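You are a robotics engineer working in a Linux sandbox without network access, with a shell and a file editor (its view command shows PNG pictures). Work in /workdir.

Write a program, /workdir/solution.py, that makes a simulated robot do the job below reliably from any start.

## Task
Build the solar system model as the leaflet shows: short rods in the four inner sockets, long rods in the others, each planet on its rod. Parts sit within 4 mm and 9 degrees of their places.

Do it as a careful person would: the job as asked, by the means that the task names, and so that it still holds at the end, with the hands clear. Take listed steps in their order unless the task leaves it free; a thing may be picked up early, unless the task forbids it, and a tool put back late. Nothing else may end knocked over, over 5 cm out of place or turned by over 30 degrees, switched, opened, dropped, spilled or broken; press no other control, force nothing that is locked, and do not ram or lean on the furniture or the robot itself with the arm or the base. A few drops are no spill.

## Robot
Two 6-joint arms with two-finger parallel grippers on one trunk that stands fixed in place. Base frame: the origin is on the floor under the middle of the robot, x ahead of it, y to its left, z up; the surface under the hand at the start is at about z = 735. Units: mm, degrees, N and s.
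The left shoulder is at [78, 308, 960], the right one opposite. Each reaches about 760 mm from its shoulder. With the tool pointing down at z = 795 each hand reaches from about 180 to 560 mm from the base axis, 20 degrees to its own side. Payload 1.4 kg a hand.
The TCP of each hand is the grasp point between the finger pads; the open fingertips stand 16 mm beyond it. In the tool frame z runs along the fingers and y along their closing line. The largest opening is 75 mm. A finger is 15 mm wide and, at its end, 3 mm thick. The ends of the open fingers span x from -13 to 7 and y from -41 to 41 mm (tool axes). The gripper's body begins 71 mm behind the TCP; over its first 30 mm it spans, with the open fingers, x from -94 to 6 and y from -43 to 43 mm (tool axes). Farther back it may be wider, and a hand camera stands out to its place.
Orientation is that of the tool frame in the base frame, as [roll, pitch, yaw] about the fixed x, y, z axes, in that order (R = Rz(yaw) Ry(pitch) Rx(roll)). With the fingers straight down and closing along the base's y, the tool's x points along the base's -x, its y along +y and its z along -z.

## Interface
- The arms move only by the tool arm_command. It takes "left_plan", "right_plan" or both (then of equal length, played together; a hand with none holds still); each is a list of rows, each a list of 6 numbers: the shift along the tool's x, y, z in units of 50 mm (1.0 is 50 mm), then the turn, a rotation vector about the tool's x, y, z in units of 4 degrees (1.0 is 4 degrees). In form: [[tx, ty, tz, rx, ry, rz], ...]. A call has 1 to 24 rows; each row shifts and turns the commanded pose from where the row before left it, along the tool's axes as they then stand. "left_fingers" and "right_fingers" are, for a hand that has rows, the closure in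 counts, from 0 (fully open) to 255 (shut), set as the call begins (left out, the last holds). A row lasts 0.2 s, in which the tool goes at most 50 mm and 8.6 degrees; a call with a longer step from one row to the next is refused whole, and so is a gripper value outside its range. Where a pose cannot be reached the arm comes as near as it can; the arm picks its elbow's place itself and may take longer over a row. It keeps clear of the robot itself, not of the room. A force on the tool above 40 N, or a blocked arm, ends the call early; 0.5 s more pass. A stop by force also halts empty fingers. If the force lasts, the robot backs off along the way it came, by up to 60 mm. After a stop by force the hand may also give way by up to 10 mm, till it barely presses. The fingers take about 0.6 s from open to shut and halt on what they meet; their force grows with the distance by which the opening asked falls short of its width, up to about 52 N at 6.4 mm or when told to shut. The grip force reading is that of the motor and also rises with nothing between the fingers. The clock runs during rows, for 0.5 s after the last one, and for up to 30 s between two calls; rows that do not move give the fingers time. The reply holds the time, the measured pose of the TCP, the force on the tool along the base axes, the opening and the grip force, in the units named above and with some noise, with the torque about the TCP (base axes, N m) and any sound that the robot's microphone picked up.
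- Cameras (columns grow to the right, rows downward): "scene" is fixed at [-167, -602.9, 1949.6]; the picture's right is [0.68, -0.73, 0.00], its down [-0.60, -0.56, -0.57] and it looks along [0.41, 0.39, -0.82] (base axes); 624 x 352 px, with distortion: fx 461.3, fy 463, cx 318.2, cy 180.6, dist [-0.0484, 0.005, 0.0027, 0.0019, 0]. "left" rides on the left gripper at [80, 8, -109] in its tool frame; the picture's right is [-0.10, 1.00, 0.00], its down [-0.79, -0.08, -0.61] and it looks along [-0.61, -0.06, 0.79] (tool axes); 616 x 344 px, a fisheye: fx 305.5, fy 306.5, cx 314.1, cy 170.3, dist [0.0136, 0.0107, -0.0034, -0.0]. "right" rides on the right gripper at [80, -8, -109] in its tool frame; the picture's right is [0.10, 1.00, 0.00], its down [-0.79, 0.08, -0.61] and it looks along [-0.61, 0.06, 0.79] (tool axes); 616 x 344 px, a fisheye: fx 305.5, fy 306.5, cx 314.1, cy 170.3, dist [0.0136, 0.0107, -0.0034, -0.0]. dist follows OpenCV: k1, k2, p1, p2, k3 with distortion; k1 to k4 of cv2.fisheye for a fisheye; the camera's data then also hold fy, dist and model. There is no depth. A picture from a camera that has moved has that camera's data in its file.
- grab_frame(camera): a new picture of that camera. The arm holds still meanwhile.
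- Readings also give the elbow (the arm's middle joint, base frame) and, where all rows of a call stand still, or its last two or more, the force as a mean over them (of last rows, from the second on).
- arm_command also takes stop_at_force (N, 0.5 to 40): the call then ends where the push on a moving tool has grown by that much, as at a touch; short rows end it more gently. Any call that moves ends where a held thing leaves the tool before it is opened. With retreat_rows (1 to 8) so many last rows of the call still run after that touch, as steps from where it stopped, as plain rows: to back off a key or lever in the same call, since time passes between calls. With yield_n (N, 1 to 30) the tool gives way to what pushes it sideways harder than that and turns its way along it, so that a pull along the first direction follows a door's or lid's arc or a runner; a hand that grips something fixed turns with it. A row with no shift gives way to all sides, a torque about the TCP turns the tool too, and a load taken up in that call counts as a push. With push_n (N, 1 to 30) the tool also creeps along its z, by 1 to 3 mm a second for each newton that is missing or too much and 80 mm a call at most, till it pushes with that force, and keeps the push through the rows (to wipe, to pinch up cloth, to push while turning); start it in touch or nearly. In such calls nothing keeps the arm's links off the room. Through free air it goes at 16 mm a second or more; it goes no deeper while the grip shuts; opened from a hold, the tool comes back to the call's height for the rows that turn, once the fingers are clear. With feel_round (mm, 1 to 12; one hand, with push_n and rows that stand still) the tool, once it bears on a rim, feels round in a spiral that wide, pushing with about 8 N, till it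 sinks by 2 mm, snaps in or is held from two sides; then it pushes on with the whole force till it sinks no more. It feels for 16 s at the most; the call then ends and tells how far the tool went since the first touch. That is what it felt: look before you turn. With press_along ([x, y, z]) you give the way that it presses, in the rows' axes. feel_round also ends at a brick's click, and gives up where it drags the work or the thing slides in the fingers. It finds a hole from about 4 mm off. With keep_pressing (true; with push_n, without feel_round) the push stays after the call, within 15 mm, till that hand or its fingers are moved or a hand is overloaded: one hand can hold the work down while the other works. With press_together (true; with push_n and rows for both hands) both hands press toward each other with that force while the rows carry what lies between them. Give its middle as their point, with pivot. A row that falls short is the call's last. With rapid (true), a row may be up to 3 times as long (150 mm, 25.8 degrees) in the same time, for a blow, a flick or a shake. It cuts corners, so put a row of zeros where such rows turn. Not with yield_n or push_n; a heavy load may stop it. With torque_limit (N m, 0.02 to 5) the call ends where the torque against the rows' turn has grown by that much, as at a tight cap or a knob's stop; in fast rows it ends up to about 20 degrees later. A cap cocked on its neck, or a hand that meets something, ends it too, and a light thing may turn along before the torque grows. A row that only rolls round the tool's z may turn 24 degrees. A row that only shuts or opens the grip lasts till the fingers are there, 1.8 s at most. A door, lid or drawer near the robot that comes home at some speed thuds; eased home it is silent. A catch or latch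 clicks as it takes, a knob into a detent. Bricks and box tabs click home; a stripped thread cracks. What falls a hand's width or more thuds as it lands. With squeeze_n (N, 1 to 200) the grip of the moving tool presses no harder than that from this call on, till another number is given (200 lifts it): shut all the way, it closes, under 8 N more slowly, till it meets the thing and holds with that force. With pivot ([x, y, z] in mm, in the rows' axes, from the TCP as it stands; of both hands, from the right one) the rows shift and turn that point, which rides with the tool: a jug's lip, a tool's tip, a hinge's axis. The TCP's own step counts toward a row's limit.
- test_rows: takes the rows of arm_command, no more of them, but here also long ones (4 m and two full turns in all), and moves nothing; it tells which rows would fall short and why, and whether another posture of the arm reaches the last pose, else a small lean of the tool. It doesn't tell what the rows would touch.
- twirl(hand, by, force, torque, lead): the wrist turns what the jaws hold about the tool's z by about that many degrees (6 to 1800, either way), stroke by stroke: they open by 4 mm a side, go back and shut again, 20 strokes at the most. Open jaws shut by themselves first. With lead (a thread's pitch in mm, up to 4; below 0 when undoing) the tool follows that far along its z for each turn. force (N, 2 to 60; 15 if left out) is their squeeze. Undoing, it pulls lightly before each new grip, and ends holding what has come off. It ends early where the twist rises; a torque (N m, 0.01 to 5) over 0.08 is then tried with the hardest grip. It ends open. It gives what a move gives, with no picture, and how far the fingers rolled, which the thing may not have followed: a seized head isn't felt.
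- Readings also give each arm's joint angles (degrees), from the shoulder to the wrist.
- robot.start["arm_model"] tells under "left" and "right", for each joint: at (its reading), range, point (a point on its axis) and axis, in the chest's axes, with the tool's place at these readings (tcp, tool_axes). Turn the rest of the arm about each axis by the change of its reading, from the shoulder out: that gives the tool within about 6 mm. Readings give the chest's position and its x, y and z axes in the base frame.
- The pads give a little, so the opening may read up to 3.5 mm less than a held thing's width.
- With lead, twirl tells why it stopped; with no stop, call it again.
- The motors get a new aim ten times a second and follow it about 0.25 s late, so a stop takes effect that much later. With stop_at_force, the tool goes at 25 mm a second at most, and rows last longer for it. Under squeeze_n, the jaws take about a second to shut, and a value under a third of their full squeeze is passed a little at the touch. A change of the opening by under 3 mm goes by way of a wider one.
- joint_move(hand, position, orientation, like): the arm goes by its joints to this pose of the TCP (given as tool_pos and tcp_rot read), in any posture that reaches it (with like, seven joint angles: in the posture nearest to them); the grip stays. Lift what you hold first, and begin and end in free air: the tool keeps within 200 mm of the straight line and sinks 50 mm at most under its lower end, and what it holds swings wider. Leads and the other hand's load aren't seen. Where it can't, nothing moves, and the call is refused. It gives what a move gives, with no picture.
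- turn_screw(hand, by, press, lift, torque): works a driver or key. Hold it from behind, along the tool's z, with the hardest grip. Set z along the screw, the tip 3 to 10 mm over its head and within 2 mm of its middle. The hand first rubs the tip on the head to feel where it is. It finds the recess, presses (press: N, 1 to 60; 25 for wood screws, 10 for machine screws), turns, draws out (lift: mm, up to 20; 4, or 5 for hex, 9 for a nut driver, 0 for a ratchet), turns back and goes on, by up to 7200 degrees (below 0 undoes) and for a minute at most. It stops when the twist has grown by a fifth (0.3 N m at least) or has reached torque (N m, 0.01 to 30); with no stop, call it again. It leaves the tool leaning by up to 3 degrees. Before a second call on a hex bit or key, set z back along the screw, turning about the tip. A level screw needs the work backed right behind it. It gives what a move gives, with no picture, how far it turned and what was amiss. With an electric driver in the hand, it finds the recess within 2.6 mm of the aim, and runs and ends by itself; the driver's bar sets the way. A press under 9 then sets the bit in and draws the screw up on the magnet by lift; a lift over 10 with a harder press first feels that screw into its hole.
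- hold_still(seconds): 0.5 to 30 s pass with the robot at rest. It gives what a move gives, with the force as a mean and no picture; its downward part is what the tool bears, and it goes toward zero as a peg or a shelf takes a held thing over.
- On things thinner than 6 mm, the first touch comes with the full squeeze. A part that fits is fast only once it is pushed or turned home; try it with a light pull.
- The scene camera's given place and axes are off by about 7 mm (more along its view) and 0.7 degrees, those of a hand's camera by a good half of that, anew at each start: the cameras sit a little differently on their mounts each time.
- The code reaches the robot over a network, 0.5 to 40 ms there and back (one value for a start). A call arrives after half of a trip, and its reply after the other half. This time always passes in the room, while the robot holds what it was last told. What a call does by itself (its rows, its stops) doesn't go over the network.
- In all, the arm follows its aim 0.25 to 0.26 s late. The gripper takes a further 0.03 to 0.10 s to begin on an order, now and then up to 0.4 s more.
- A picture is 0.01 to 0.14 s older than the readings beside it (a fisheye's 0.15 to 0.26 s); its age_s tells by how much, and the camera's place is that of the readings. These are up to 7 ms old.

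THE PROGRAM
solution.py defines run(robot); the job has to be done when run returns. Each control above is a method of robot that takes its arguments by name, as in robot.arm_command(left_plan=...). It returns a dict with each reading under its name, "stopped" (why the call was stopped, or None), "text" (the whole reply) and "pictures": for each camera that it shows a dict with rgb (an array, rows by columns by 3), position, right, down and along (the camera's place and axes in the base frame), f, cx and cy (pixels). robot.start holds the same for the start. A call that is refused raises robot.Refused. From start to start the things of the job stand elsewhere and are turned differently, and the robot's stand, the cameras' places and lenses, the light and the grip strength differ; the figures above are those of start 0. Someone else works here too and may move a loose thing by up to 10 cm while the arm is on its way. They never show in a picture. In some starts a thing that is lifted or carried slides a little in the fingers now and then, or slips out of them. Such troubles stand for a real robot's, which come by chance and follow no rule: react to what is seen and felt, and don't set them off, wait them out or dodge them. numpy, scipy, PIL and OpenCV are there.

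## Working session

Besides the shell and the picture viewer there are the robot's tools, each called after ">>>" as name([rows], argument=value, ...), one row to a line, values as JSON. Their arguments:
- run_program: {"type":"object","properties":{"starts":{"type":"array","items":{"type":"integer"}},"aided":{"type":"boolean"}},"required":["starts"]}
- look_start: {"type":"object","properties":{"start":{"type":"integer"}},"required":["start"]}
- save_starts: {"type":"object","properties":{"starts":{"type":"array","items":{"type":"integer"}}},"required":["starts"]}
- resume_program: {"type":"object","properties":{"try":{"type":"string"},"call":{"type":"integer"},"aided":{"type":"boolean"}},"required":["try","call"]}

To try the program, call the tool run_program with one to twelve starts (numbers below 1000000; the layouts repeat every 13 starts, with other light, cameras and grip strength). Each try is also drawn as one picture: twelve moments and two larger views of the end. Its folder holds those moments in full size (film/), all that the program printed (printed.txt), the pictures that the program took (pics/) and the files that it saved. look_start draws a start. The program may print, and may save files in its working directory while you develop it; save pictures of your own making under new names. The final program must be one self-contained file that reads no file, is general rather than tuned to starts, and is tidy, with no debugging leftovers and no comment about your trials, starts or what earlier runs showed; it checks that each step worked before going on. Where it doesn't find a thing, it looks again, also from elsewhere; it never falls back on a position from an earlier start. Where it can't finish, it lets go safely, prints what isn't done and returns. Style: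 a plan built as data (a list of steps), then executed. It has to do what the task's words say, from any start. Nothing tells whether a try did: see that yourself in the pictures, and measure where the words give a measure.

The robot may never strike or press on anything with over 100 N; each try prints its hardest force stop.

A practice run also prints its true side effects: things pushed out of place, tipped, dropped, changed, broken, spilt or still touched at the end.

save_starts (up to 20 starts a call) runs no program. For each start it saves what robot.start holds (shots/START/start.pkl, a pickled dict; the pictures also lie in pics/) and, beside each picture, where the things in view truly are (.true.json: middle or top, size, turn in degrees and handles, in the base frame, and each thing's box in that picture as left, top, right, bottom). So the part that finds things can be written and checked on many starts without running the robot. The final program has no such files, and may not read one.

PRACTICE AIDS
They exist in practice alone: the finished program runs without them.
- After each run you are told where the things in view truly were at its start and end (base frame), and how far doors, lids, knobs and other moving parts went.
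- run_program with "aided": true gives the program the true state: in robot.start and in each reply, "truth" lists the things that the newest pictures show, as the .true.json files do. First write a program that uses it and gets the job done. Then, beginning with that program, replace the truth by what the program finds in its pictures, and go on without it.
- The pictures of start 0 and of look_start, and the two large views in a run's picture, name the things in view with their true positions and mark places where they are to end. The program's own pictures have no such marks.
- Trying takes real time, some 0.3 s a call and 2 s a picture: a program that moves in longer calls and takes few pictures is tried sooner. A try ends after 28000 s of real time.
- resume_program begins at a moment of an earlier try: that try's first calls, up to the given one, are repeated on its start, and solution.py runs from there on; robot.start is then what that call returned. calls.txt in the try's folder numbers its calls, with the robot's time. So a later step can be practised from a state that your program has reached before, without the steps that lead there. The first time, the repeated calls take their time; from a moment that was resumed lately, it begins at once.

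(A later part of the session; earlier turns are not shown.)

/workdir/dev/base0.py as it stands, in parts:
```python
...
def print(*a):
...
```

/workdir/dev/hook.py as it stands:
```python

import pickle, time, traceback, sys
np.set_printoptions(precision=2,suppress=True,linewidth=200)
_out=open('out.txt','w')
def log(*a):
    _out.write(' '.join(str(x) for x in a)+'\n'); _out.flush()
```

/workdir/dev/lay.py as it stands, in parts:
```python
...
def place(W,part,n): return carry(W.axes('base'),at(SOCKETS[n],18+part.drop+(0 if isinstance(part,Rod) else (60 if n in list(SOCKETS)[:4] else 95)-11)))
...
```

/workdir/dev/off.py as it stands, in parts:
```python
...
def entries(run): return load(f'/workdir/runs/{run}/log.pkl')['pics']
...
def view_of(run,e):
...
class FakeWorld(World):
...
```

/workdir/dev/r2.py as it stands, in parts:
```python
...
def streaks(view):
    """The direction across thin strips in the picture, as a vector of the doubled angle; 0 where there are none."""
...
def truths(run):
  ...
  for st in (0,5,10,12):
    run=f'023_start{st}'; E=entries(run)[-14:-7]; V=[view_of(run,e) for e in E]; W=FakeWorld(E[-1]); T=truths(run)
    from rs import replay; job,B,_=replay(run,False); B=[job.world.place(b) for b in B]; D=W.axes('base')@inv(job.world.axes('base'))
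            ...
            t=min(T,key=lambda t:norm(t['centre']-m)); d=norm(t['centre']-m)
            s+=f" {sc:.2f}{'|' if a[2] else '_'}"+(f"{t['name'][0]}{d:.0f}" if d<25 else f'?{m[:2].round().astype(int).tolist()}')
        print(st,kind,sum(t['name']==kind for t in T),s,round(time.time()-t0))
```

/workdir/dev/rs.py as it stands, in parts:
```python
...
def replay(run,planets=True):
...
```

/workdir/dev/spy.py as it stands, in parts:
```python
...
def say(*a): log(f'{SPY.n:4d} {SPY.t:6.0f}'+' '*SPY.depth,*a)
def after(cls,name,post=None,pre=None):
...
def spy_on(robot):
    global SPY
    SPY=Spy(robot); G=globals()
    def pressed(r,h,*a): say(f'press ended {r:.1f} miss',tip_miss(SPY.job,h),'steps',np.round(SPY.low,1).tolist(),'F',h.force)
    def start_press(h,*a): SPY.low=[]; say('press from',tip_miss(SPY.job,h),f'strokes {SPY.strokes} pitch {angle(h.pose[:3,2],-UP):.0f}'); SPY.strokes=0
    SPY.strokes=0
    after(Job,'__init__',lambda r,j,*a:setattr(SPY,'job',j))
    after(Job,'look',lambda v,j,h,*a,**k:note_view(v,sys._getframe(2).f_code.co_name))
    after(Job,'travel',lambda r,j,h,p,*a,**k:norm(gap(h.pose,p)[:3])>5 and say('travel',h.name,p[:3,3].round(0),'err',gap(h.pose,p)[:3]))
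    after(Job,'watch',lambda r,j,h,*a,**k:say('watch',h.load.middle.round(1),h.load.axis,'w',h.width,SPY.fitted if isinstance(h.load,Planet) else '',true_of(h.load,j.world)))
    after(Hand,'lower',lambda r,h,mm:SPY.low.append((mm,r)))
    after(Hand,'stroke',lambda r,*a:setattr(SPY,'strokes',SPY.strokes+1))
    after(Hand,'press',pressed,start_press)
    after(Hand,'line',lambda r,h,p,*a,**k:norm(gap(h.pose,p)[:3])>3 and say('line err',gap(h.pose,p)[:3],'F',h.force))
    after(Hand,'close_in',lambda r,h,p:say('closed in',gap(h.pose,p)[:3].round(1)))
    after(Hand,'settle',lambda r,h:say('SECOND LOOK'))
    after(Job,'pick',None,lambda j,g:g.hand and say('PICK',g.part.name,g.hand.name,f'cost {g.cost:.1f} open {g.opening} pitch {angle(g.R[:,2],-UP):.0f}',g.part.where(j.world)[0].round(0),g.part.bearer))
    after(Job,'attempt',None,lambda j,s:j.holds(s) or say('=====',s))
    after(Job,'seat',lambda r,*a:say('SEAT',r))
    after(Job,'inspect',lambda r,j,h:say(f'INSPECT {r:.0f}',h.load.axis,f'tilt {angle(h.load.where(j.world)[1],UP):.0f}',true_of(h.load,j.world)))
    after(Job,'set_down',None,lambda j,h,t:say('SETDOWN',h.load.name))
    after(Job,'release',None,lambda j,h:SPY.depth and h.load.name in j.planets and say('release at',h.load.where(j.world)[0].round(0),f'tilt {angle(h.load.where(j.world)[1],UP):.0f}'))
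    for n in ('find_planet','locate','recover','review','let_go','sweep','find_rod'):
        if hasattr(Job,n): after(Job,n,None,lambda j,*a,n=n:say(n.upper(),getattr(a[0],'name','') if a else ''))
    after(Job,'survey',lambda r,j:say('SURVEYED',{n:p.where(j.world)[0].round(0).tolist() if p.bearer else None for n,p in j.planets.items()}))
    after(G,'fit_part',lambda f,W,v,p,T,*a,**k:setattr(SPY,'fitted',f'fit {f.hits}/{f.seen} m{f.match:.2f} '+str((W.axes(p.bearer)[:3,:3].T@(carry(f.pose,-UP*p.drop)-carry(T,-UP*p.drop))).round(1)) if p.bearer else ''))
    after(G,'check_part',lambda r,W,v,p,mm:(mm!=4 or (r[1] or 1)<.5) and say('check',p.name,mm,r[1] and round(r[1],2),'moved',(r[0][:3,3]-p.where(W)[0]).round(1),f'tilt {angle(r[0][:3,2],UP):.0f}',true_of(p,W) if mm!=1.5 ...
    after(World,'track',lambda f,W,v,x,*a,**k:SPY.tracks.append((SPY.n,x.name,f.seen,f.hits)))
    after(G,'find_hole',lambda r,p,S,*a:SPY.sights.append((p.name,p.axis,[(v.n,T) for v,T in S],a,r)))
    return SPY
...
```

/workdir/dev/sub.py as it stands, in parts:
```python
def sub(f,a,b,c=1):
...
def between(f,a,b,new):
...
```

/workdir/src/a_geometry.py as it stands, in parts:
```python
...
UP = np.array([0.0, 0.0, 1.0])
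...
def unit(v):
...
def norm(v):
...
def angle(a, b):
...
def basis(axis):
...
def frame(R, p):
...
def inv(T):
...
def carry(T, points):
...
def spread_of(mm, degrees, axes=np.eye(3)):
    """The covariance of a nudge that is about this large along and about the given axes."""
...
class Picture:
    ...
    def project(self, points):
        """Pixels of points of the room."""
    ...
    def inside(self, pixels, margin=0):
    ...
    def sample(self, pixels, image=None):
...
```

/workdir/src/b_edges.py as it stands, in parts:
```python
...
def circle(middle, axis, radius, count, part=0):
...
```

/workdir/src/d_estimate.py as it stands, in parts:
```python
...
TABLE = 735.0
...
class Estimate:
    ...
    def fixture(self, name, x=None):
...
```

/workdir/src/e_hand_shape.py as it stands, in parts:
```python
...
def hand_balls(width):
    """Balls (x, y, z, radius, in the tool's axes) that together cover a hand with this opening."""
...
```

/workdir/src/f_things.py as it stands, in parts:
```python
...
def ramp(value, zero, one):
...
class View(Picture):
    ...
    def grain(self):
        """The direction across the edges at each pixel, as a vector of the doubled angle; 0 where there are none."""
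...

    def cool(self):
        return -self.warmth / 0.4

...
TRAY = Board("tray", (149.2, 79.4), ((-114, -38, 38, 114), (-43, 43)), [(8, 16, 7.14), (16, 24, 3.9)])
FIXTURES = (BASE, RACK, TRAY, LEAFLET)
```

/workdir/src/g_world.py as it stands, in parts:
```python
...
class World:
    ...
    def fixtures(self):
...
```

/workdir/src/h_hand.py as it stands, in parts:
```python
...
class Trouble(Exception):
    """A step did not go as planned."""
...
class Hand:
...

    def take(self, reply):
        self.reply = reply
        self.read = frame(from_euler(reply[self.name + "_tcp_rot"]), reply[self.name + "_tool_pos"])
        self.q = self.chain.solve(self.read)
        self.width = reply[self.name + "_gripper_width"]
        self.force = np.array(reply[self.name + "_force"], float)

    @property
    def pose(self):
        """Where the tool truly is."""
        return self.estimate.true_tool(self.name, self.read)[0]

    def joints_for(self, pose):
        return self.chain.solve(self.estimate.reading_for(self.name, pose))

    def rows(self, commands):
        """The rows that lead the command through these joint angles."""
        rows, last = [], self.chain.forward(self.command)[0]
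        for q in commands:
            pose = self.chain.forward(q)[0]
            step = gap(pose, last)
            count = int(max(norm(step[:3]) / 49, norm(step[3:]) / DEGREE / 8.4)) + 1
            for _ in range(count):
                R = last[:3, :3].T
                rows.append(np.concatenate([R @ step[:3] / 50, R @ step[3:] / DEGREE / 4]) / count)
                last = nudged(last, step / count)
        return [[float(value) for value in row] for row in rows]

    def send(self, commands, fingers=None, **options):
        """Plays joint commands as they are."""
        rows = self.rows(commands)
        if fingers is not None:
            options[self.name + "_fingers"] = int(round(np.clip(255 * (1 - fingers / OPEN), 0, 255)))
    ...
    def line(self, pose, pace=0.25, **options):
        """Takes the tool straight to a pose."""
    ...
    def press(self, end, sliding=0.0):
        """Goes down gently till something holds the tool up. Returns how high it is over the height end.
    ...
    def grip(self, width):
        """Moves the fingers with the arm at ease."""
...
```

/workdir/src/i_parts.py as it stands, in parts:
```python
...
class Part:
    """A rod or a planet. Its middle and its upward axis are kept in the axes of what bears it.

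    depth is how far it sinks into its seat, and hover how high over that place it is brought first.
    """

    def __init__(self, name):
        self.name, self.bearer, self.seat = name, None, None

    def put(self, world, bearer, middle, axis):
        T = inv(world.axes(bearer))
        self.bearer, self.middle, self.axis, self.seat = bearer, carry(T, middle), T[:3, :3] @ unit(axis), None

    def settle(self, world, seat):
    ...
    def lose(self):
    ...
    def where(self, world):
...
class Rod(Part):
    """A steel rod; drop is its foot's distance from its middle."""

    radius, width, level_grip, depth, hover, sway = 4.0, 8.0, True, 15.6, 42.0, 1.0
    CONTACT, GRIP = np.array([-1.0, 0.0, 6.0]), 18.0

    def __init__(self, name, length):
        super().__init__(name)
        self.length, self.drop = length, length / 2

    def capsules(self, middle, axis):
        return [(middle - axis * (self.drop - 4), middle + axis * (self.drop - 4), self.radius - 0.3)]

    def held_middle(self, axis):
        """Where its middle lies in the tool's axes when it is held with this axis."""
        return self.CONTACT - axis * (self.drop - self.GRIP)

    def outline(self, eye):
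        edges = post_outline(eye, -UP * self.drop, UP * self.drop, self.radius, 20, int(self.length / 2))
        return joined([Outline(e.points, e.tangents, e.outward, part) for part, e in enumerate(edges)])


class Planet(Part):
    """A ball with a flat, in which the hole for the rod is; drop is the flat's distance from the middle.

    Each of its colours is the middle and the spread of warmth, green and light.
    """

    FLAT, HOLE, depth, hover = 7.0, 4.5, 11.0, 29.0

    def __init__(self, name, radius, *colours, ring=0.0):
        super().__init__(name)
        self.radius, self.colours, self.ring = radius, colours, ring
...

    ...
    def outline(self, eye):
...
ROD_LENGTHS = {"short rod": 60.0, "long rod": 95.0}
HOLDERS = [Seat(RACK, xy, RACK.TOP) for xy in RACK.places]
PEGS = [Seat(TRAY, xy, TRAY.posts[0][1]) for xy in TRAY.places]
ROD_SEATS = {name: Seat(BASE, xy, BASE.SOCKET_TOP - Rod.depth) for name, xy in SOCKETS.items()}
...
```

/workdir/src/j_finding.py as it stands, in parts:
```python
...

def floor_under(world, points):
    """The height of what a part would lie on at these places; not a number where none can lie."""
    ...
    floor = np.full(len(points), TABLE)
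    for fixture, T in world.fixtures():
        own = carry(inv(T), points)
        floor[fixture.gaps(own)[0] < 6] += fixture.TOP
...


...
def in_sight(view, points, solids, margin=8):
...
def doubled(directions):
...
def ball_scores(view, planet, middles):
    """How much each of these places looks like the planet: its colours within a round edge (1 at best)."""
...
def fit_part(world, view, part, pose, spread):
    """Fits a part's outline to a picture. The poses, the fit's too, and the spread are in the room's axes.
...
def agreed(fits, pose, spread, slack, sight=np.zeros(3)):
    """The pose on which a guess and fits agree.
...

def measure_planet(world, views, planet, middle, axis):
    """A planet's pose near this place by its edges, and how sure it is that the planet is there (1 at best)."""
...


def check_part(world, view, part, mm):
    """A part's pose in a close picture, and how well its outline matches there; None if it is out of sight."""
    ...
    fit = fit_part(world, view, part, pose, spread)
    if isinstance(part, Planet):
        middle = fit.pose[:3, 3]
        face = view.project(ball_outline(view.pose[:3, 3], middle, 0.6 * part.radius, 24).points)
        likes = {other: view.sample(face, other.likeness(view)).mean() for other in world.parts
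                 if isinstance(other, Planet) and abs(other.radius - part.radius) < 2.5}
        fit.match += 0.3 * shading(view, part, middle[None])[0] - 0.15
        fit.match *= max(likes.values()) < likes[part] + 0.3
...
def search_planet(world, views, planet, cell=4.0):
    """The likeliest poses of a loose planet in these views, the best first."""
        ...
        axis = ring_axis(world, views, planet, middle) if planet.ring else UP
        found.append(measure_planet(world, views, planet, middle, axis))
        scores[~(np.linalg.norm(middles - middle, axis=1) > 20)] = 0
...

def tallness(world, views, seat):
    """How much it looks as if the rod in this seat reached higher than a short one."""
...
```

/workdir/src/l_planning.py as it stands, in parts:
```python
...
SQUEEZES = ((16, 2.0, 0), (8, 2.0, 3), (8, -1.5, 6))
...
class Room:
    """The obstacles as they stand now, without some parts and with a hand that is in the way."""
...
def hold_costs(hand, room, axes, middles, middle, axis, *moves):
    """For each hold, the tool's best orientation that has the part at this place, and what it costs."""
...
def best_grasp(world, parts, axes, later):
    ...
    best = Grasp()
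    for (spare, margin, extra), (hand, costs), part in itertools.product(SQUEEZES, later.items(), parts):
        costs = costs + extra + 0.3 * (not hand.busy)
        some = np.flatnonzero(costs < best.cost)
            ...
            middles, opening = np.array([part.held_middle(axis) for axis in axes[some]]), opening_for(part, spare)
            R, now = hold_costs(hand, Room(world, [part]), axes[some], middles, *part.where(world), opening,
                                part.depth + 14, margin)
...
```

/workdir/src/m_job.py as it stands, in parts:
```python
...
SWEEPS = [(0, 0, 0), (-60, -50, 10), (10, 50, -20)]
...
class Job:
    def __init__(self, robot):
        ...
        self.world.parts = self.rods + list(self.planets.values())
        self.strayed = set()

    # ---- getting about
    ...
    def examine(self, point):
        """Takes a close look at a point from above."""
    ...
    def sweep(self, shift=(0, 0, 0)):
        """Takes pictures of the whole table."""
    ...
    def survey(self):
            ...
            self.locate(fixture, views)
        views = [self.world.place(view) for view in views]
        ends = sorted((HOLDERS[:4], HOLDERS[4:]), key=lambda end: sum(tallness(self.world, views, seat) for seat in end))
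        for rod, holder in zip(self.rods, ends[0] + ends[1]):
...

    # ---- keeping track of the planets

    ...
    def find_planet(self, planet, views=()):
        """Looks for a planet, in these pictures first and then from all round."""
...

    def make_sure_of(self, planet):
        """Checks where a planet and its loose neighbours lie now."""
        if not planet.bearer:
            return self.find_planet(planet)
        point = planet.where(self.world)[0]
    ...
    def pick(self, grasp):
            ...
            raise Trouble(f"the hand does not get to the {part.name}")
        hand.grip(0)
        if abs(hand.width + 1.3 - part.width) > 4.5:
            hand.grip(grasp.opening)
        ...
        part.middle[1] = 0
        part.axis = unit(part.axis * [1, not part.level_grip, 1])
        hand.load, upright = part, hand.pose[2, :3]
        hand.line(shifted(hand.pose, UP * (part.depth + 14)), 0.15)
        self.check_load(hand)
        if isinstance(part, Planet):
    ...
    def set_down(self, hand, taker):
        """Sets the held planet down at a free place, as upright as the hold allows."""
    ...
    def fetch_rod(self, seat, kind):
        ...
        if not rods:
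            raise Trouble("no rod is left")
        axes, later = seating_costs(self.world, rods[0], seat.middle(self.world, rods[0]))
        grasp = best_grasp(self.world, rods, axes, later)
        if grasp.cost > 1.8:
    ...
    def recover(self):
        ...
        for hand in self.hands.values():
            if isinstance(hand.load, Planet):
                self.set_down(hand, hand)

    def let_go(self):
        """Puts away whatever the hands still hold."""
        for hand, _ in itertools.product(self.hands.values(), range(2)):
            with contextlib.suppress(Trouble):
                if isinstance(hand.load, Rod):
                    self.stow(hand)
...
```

```bash
cd /workdir; grep -n -A8 "^def across\|^def basis" src/a_geometry.py; cd dev; python - <<'E'
from sub import *
sub('src/f_things.py','''    def cool(self):''','''    def streaks(self):
        """The grain on thin strips alone."""
        logs = cv2.GaussianBlur(np.log(self.rgb + 12), (0, 0), 1.2)
        disc = cv2.getStructuringElement(cv2.MORPH_ELLIPSE, (13, 13))
        thin = cv2.morphologyEx(logs, cv2.MORPH_CLOSE, disc) - cv2.morphologyEx(logs, cv2.MORPH_OPEN, disc)
        return self.grain() * ramp(thin.max(2), 0.05, 0.3)[..., None]

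    def covered(self, solids):
        """An image that is 1 where the hand or one of these capsules shows."""
        mask = self.blocked.copy()
        for a, b, radius in solids:
            ends = self.project(np.array([a, b]))
            if self.inside(ends, -60).all():
                width = 2 * self.focal[0] * (radius + 2) / max(norm(b - self.pose[:3, 3]), 30)
                cv2.line(mask, *np.int32(np.round(ends)).tolist(), 1, int(width) + 1)
        return mask

    def cool(self):''')
between('src/j_finding.py','def measure_planet(','def check_part(','''def measure_part(world, views, part, middle, axis):
    """A part's pose near this place by its edges, and how sure it is that the part is there (1 at best)."""
    solids = world.solids([part])
    views = [view for view in views if in_sight(view, middle[None], solids)[0]]
    pose, fits, scores = frame(basis(axis), middle), [], []
    for view in views:
        fit = fit_part(world, view, part, pose, spread_of((4, 4, 3), part.sway))
        score = ball_scores(view, part, fit.pose[None, :3, 3])[0] if isinstance(part, Planet) else fit.match
        scores.append(score * min(fit.share / 0.7, 1))
        if scores[-1] > 0.15:
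            fits.append(fit)
    return agreed(fits, pose, spread_of((6, 6, 1.5), part.sway), 1.0), sum(scores) / (len(scores) + 0.3)


''')
sub('src/j_finding.py','measure_planet(world, views, planet, middle, axis))','measure_part(world, views, planet, middle, axis))')
sub('src/j_finding.py','def tallness(','''def streak_scores(views, solids, rod, middles, axes):
    """How well thin strips in the pictures run along a rod at these places, and end with it (1 at best)."""
    along = np.append(np.linspace(4 - rod.drop, rod.drop - 4, 8), [-rod.drop - 9, rod.drop + 9])
    total, count = np.zeros((2, len(middles)))
    for view in views:
        pixels = view.project(middles[:, None] + along[:, None] * axes[:, None])
        seen = view.inside(pixels, 3) & (view.sample(pixels, view.covered(solids)) < 0.5)
        match = -np.sum(view.sample(pixels, view.streaks()) * doubled(pixels[:, -1:] - pixels[:, :1]), -1)
        total += (np.maximum(match, -0.2) * seen) @ ([1] * 8 + [-1.5] * 2)
        count += seen[:, :8].sum(1)
    return total / (count + 8)


def search_rod(world, views, earlier, rod):
    """The likeliest poses of a lost rod, standing or lying, the best first. Strips in the earlier views don't count."""
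    grid = np.mgrid[170:760:3.0, -520:560:3.0, 0:1].reshape(3, -1).T
    grid[:, 2] = floor_under(world, grid)
    grid, solids, options = grid[np.isfinite(grid[:, 2])], world.solids([rod]), []
    for height, axes in ((rod.drop, UP[None]), (rod.radius, circle(np.zeros(3), UP, 1, 48).points[:24])):
        strength = sum(np.linalg.norm(view.sample(pixels, view.streaks()), axis=1) * view.inside(pixels)
                       for view in views for pixels in [view.project(grid + UP * height)])
        middles = grid[np.argsort(-strength)[:min(30000, 200000 // len(axes))]] + UP * height
        for axis in axes:
            ways = np.tile(axis, (len(middles), 1))
            options.append(np.column_stack([streak_scores(views, solids, rod, middles, ways), middles, ways]))
    options = np.vstack(options)
    scores, middles, axes = np.split(options[np.argsort(-options[:, 0])[:15000]], [1, 4], axis=1)
    before = np.max([streak_scores(earlier, [], rod, middles + shift, axes)
                     for shift in [np.zeros(3), *circle(np.zeros(3), UP, 2, 4).points]], 0)
    for holder in HOLDERS:
        before[np.linalg.norm(middles - holder.middle(world, rod), axis=1) < 5] = 0
    scores, found = scores[:, 0] - np.maximum(before, 0), []
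    while len(found) < 5 and scores.max() > 0.6 * max([0.25] + [score for score, _ in found]):
        best = np.argmax(scores)
        pose, sure = measure_part(world, views, rod, middles[best], axes[best])
        found.append((scores[best], (scores[best] + sure, pose)))
        scores[np.linalg.norm(middles - middles[best], axis=1) < 20] = 0
    return [pose for _, (_, pose) in sorted(found, key=lambda option: -option[1][0])]


def tallness(''')
sub('src/i_parts.py','''    radius, width, level_grip, depth, hover, sway = 4.0, 8.0, True, 15.6, 42.0, 1.0
''','''    radius, width, level_grip, depth, hover = 4.0, 8.0, True, 15.6, 42.0
''')
between('src/i_parts.py','''    def held_middle(self, axis):
        """Where its middle''','    def outline(self, eye):\n        edges = post','''    @property
    def sway(self):
        return 1.0 if self.bearer and not self.lying else 3.0

    @property
    def lying(self):
        return self.bearer == "table" and abs(self.axis[2]) < 0.8

    def held_middle(self, axis):
        """Where its middle lies in the tool's axes when it is held with this axis; if it lies, at the fingertips."""
        contact = self.CONTACT
        if self.lying:
            down, tips = np.cross(axis, [0, 1, 0]) * math.copysign(1, axis[0]), hand_balls(0)
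            lowest = tips[np.argmax(np.where(tips[:, 3] < 5, tips[:, :3] @ down + tips[:, 3], -np.inf))]
            contact = lowest[:3] * [1, 0, 1] + down * (lowest[3] + 0.8 - self.radius)
        return contact - axis * (self.drop - self.GRIP)

''')
sub('src/i_parts.py','''    FLAT, HOLE, depth, hover = 7.0, 4.5, 11.0, 29.0''','''    FLAT, HOLE, depth, hover, lying = 7.0, 4.5, 11.0, 29.0, False''')
sub('src/l_planning.py','''    for (spare, margin, extra), (hand, costs), part in itertools.product(SQUEEZES, later.items(), parts):
''','''    ends = [(part, end) for part in parts for end in ((1, -1) if part.lying else (1,))]
    for (spare, margin, extra), (hand, costs), (part, end) in itertools.product(SQUEEZES, later.items(), ends):
''')
sub('src/l_planning.py','''            R, now = hold_costs(hand, Room(world, [part]), axes[some], middles, *part.where(world), opening,''','''            R, now = hold_costs(hand, Room(world, [part]), end * axes[some], middles, *part.where(world), opening,''')
sub('src/m_job.py','''        self.strayed = set()
''','''        self.strayed, self.first_views = set(), []
''')
sub('src/m_job.py','''        views = [self.world.place(view) for view in views]
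''','''        views = self.first_views = [self.world.place(view) for view in views]
''')
between('src/m_job.py','    # ---- keeping track of the planets','    def make_sure_of(','''    # ---- keeping track of the loose parts

    def lay(self, part, pose):
        """Enters a part as being about here: in a seat, or else on the tray, the rack, the base or the table."""
        middle, axis = pose[:3, 3].copy(), pose[:3, 2]
        floor = np.nan_to_num(floor_under(self.world, middle[None])[0], nan=TABLE)
        if isinstance(part, Planet):
            axis, seats, near = axis if angle(axis, UP) > 12 else UP, PEGS, 12
            middle[2] = floor + part.height(angle(axis, UP))
        elif abs(axis[2]) > 0.8:
            axis, seats, near = UP, HOLDERS + list(ROD_SEATS.values()), 7
            middle[2] = floor + part.drop
        else:
            seats, flat = [], middle[2] < floor + part.radius + 2 and abs(axis[2]) < 0.1
            if flat:
                axis, middle[2] = axis * [1, 1, 0], floor + part.radius
        for seat in seats:
            if norm((seat.middle(self.world, part) - middle)[:2]) < near:
                return part.settle(self.world, seat)
        on_tray = isinstance(part, Planet) and floor_under(self.world, middle[None], [TRAY])[0] > TABLE
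        part.put(self.world, TRAY.name if on_tray else "table", middle, axis)

    def confirm(self, part):
        """Takes a close look at a part's place. Returns the picture; a part that doesn't show there is lost."""
        view = self.examine(part.where(self.world)[0])
        for mm in (6, 3):
            pose, match = check_part(self.world, view, part, mm)
            if match is None or match < part.SURE:
                part.lose()
                break
            self.lay(part, pose)
        return view

    def search(self, part, views):
        if isinstance(part, Planet):
            return search_planet(self.world, views, part)
        return search_rod(self.world, views, self.first_views, part)

    def find(self, part, views=()):
        """Looks for a part, in these pictures first and then from all round."""
        for shift in [None] + SWEEPS:
            views = views if shift is None else self.sweep(shift)
            for pose in self.search(part, views)[:3] if views else ():
                self.lay(part, pose)
                with contextlib.suppress(Unreachable):
                    self.confirm(part)
                    if part.bearer:
                        return
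                part.lose()
        raise Trouble(f"the {part.name} is not to be found")

''')
s=open('/workdir/src/m_job.py').read().replace('self.find_planet(','self.find('); open('/workdir/src/m_job.py','w').write(s)
sub('src/i_parts.py','''    CONTACT, GRIP = np.array([-1.0, 0.0, 6.0]), 18.0''','''    CONTACT, GRIP, SURE = np.array([-1.0, 0.0, 6.0]), 18.0, 0.35''')
sub('src/i_parts.py','''    FLAT, HOLE, depth, hover, lying = 7.0, 4.5, 11.0, 29.0, False''','''    FLAT, HOLE, SURE = 7.0, 4.5, 0.45
    depth, hover, lying = 11.0, 29.0, False''')
sub('src/i_parts.py','''    depth is how far it sinks into its seat, and hover how high over that place it is brought first.
''','''    depth is how far it sinks into its seat, and hover how high over that place it is brought first.
    sway is how unsure its axis is, in degrees, and SURE how well its outline matches where it truly is.
''')
sub('src/j_finding.py','''def floor_under(world, points):''','''def floor_under(world, points, fixtures=FIXTURES):''')
sub('src/j_finding.py','''    for fixture, T in world.fixtures():
        own = carry(inv(T), points)''','''    for fixture in fixtures:
        own = carry(inv(world.axes(fixture.name)), points)''')
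# pick
sub('src/m_job.py','''        if isinstance(part, Planet):
            pose, match = check_part(self.world, view, part, 5)
            if match is not None and match < 0.35:
                part.lose()
                raise Trouble(f"{part.name} is not where it was")
''','''        if isinstance(part, Planet) or not part.seat:
            pose, match = check_part(self.world, view, part, 5 if isinstance(part, Planet) else 1.5)
            if match is not None and match < part.SURE - 0.1:
                part.lose()
                raise Trouble(f"the {part.name} is not where it was")
''')
sub('src/m_job.py','''        hand.grip(0)
        if abs(hand.width + 1.3''','''        if part.lying:
            hand.press(grasp.pose(self.world)[2, 3])
        hand.grip(0)
        if abs(hand.width + 1.3''')
sub('src/m_job.py','''        part.axis = unit(part.axis * [1, not part.level_grip, 1])
''','''        part.axis = unit(part.axis * [1, not part.level_grip, 1])
        if isinstance(part, Rod) and part.axis[2] > 0:
            part.axis = -part.axis
''')
sub('src/m_job.py','''            raise Trouble("no rod is left")
''','''            raise Trouble("no rod is left")
        rods = [rod for rod in rods if not rod.seat][:1] or rods
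''')
sub('src/m_job.py','''            if isinstance(hand.load, Planet):
                self.set_down(hand, hand)

    def let_go''','''            if isinstance(hand.load, Planet):
                self.set_down(hand, hand)
        for rod in self.rods:
            if not rod.bearer:
                with contextlib.suppress(Trouble):
                    self.find(rod)

    def let_go''')
sub('dev/spy.py',"('find_planet','locate'","('find','locate'")
sub('dev/spy.py',"    after(World,'track'","    after(G,'search_rod',lambda r,*a:say('rod candidates',*[f'{T[:3,3].round(0)}{angle(T[:3,2],UP):.0f}' for T in r]))\n    after(World,'track'")
E
cat > r3.py <<'E'
from r2 import truths
from rs import *
import time
for st in (0,5,10,12):
    run=f'023_start{st}'; E=entries(run)[-14:-7]; V=[view_of(run,e) for e in E]; W=FakeWorld(E[-1]); T=truths(run)
    job,B,_=replay(run,False); D=W.axes('base')@inv(job.world.axes('base'))
    for b in B: b.pose=D@b.pose
    known=[p.where(W)[0] for p in W.parts]; T=[t for t in T if min(norm(t['centre']-k) for k in known)>8]
    for kind,L in ROD_LENGTHS.items():
        t0=time.time(); F=search_rod(W,V,B,Rod(kind,L)); s=''
        for P in F:
            m=P[:3,3]; t=min(T,key=lambda t:norm(t['centre']-m)); d=norm(t['centre']-m)
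            s+=f" {angle(P[:3,2],UP):.0f}"+(f"{t['name'][0]}{(m-t['centre']).round().astype(int).tolist()}" if d<25 else f'?{m[:2].round().astype(int).tolist()}').replace(' ','')
        print(st,kind,sum(t['name']==kind for t in T),s,round(time.time()-t0))
E
python r3.py
```

```text
52:def across(a):
53-    """Two unit vectors that are square to a and to each other."""
54-    u = unit(np.cross(a, UP if abs(unit(a)[2]) < 0.9 else [1.0, 0.0, 0.0]))
55-    return u, np.cross(unit(a), u)
56-
57-
58:def basis(axis):
59-    return np.column_stack([*across(axis), unit(axis)])
60-
61-
62-def frame(R, p):
63-    T = np.eye(4)
64-    T[:3, :3], T[:3, 3] = R, p
65-    return T
66-
0 short rod 3  92s[2,2,0] 1s[0,0,-3] 24
0 long rod 3  1l[2,4,-2] 1l[3,1,0] 1l[1,1,0] 85s[-7,16,-1] 91s[8,0,-5] 25
5 short rod 4  85s[2,9,0] 89l[-2,20,2] 92l[4,2,-2] 22
5 long rod 4  88l[2,7,0] 90l[0,19,-1] 89s[-9,-7,0] 91?[476,6] 93s[7,15,-4] 30
10 short rod 3  91s[1,19,-16] 1s[-1,-5,-1] 1l[1,-4,-17] 1s[-1,-5,-2] 90?[413,-25] 23
10 long rod 3  1l[0,-5,0] 0l[-1,-3,0] 27
12 short rod 3  1s[0,-3,0] 1s[-1,-4,-3] 0l[0,-3,-17] 1s[0,-4,-2] 1l[-1,-3,-15] 21
12 long rod 3  1l[0,-3,-1] 1l[0,-7,0] 1l[0,-2,0] 18
```

```bash
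cd /workdir; ls; wc -l src/*.py; ls dev; cat dev/build.sh
```

```text
dev
mont.py
pics
runs
shots
solution.py
src
src_bak1
src_bak2
start0
tt.py
v
   171 src/a_geometry.py
   169 src/b_edges.py
   107 src/c_kinematics.py
   120 src/d_estimate.py
    55 src/e_hand_shape.py
   197 src/f_things.py
   118 src/g_world.py
   193 src/h_hand.py
   154 src/i_parts.py
   311 src/j_finding.py
   285 src/l_planning.py
   453 src/m_job.py
    34 src/z_main.py
  2367 total
base0.py
build.sh
c1.py
common.py
d1.py
d2.py
d3.py
ex.sh
f1.py
f2.py
fine.pkl
g1.py
g2.py
h1.py
h2.py
h3.py
hook.py
j1.py
j2.py
j3.py
k1.py
keep.pkl
lay.py
layouts.pkl
lg.py
lg2.py
lg3.py
lib.py
m1.py
m2.py
m3.py
m4.py
m5.py
m6.py
mounts.pkl
o1.py
o2.py
o3.pkl
o3.py
off.py
ov.py
p10.py
p11.py
p12.py
p13.py
p2.py
p3.py
p4.py
p5.py
p6.py
p7.py
p8.py
p9.py
poses.pkl
posts.pkl
q1.py
q10.py
q11.py
q12.py
q13.py
q2.py
q3.py
q4.py
q5.py
q6.py
q7.py
q8.py
q9.py
r1.py
r2.py
r3.py
rs.py
rs2.py
rs3.py
rs4.py
s1.py
s2.py
s3.py
s4.py
sh1.py
sh2.py
spy.py
st.py
st1.py
st2.py
sub.py
surveys.pkl
t1.py
t2.py
t3.py
t4.py
t5.py
t6.py
t7.py
truths.pkl
v1.py
v2.py
v3.py
v4.py
v5.py
w1.py
w2.py
w3.py
w4.py
w5.py
w6.py
#!/bin/bash
# usage: build.sh probe.py  -> library + dev helpers + probe ; no argument -> the final program
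cd /workdir
if [ -z "$1" ]; then cat src/[a-z]_*.py > solution.py; else cat src/[a-z]_*.py dev/hook.py "$@" > solution.py; fi
python3 -c "import ast;ast.parse(open('/workdir/solution.py').read())" && wc -l solution.py
```

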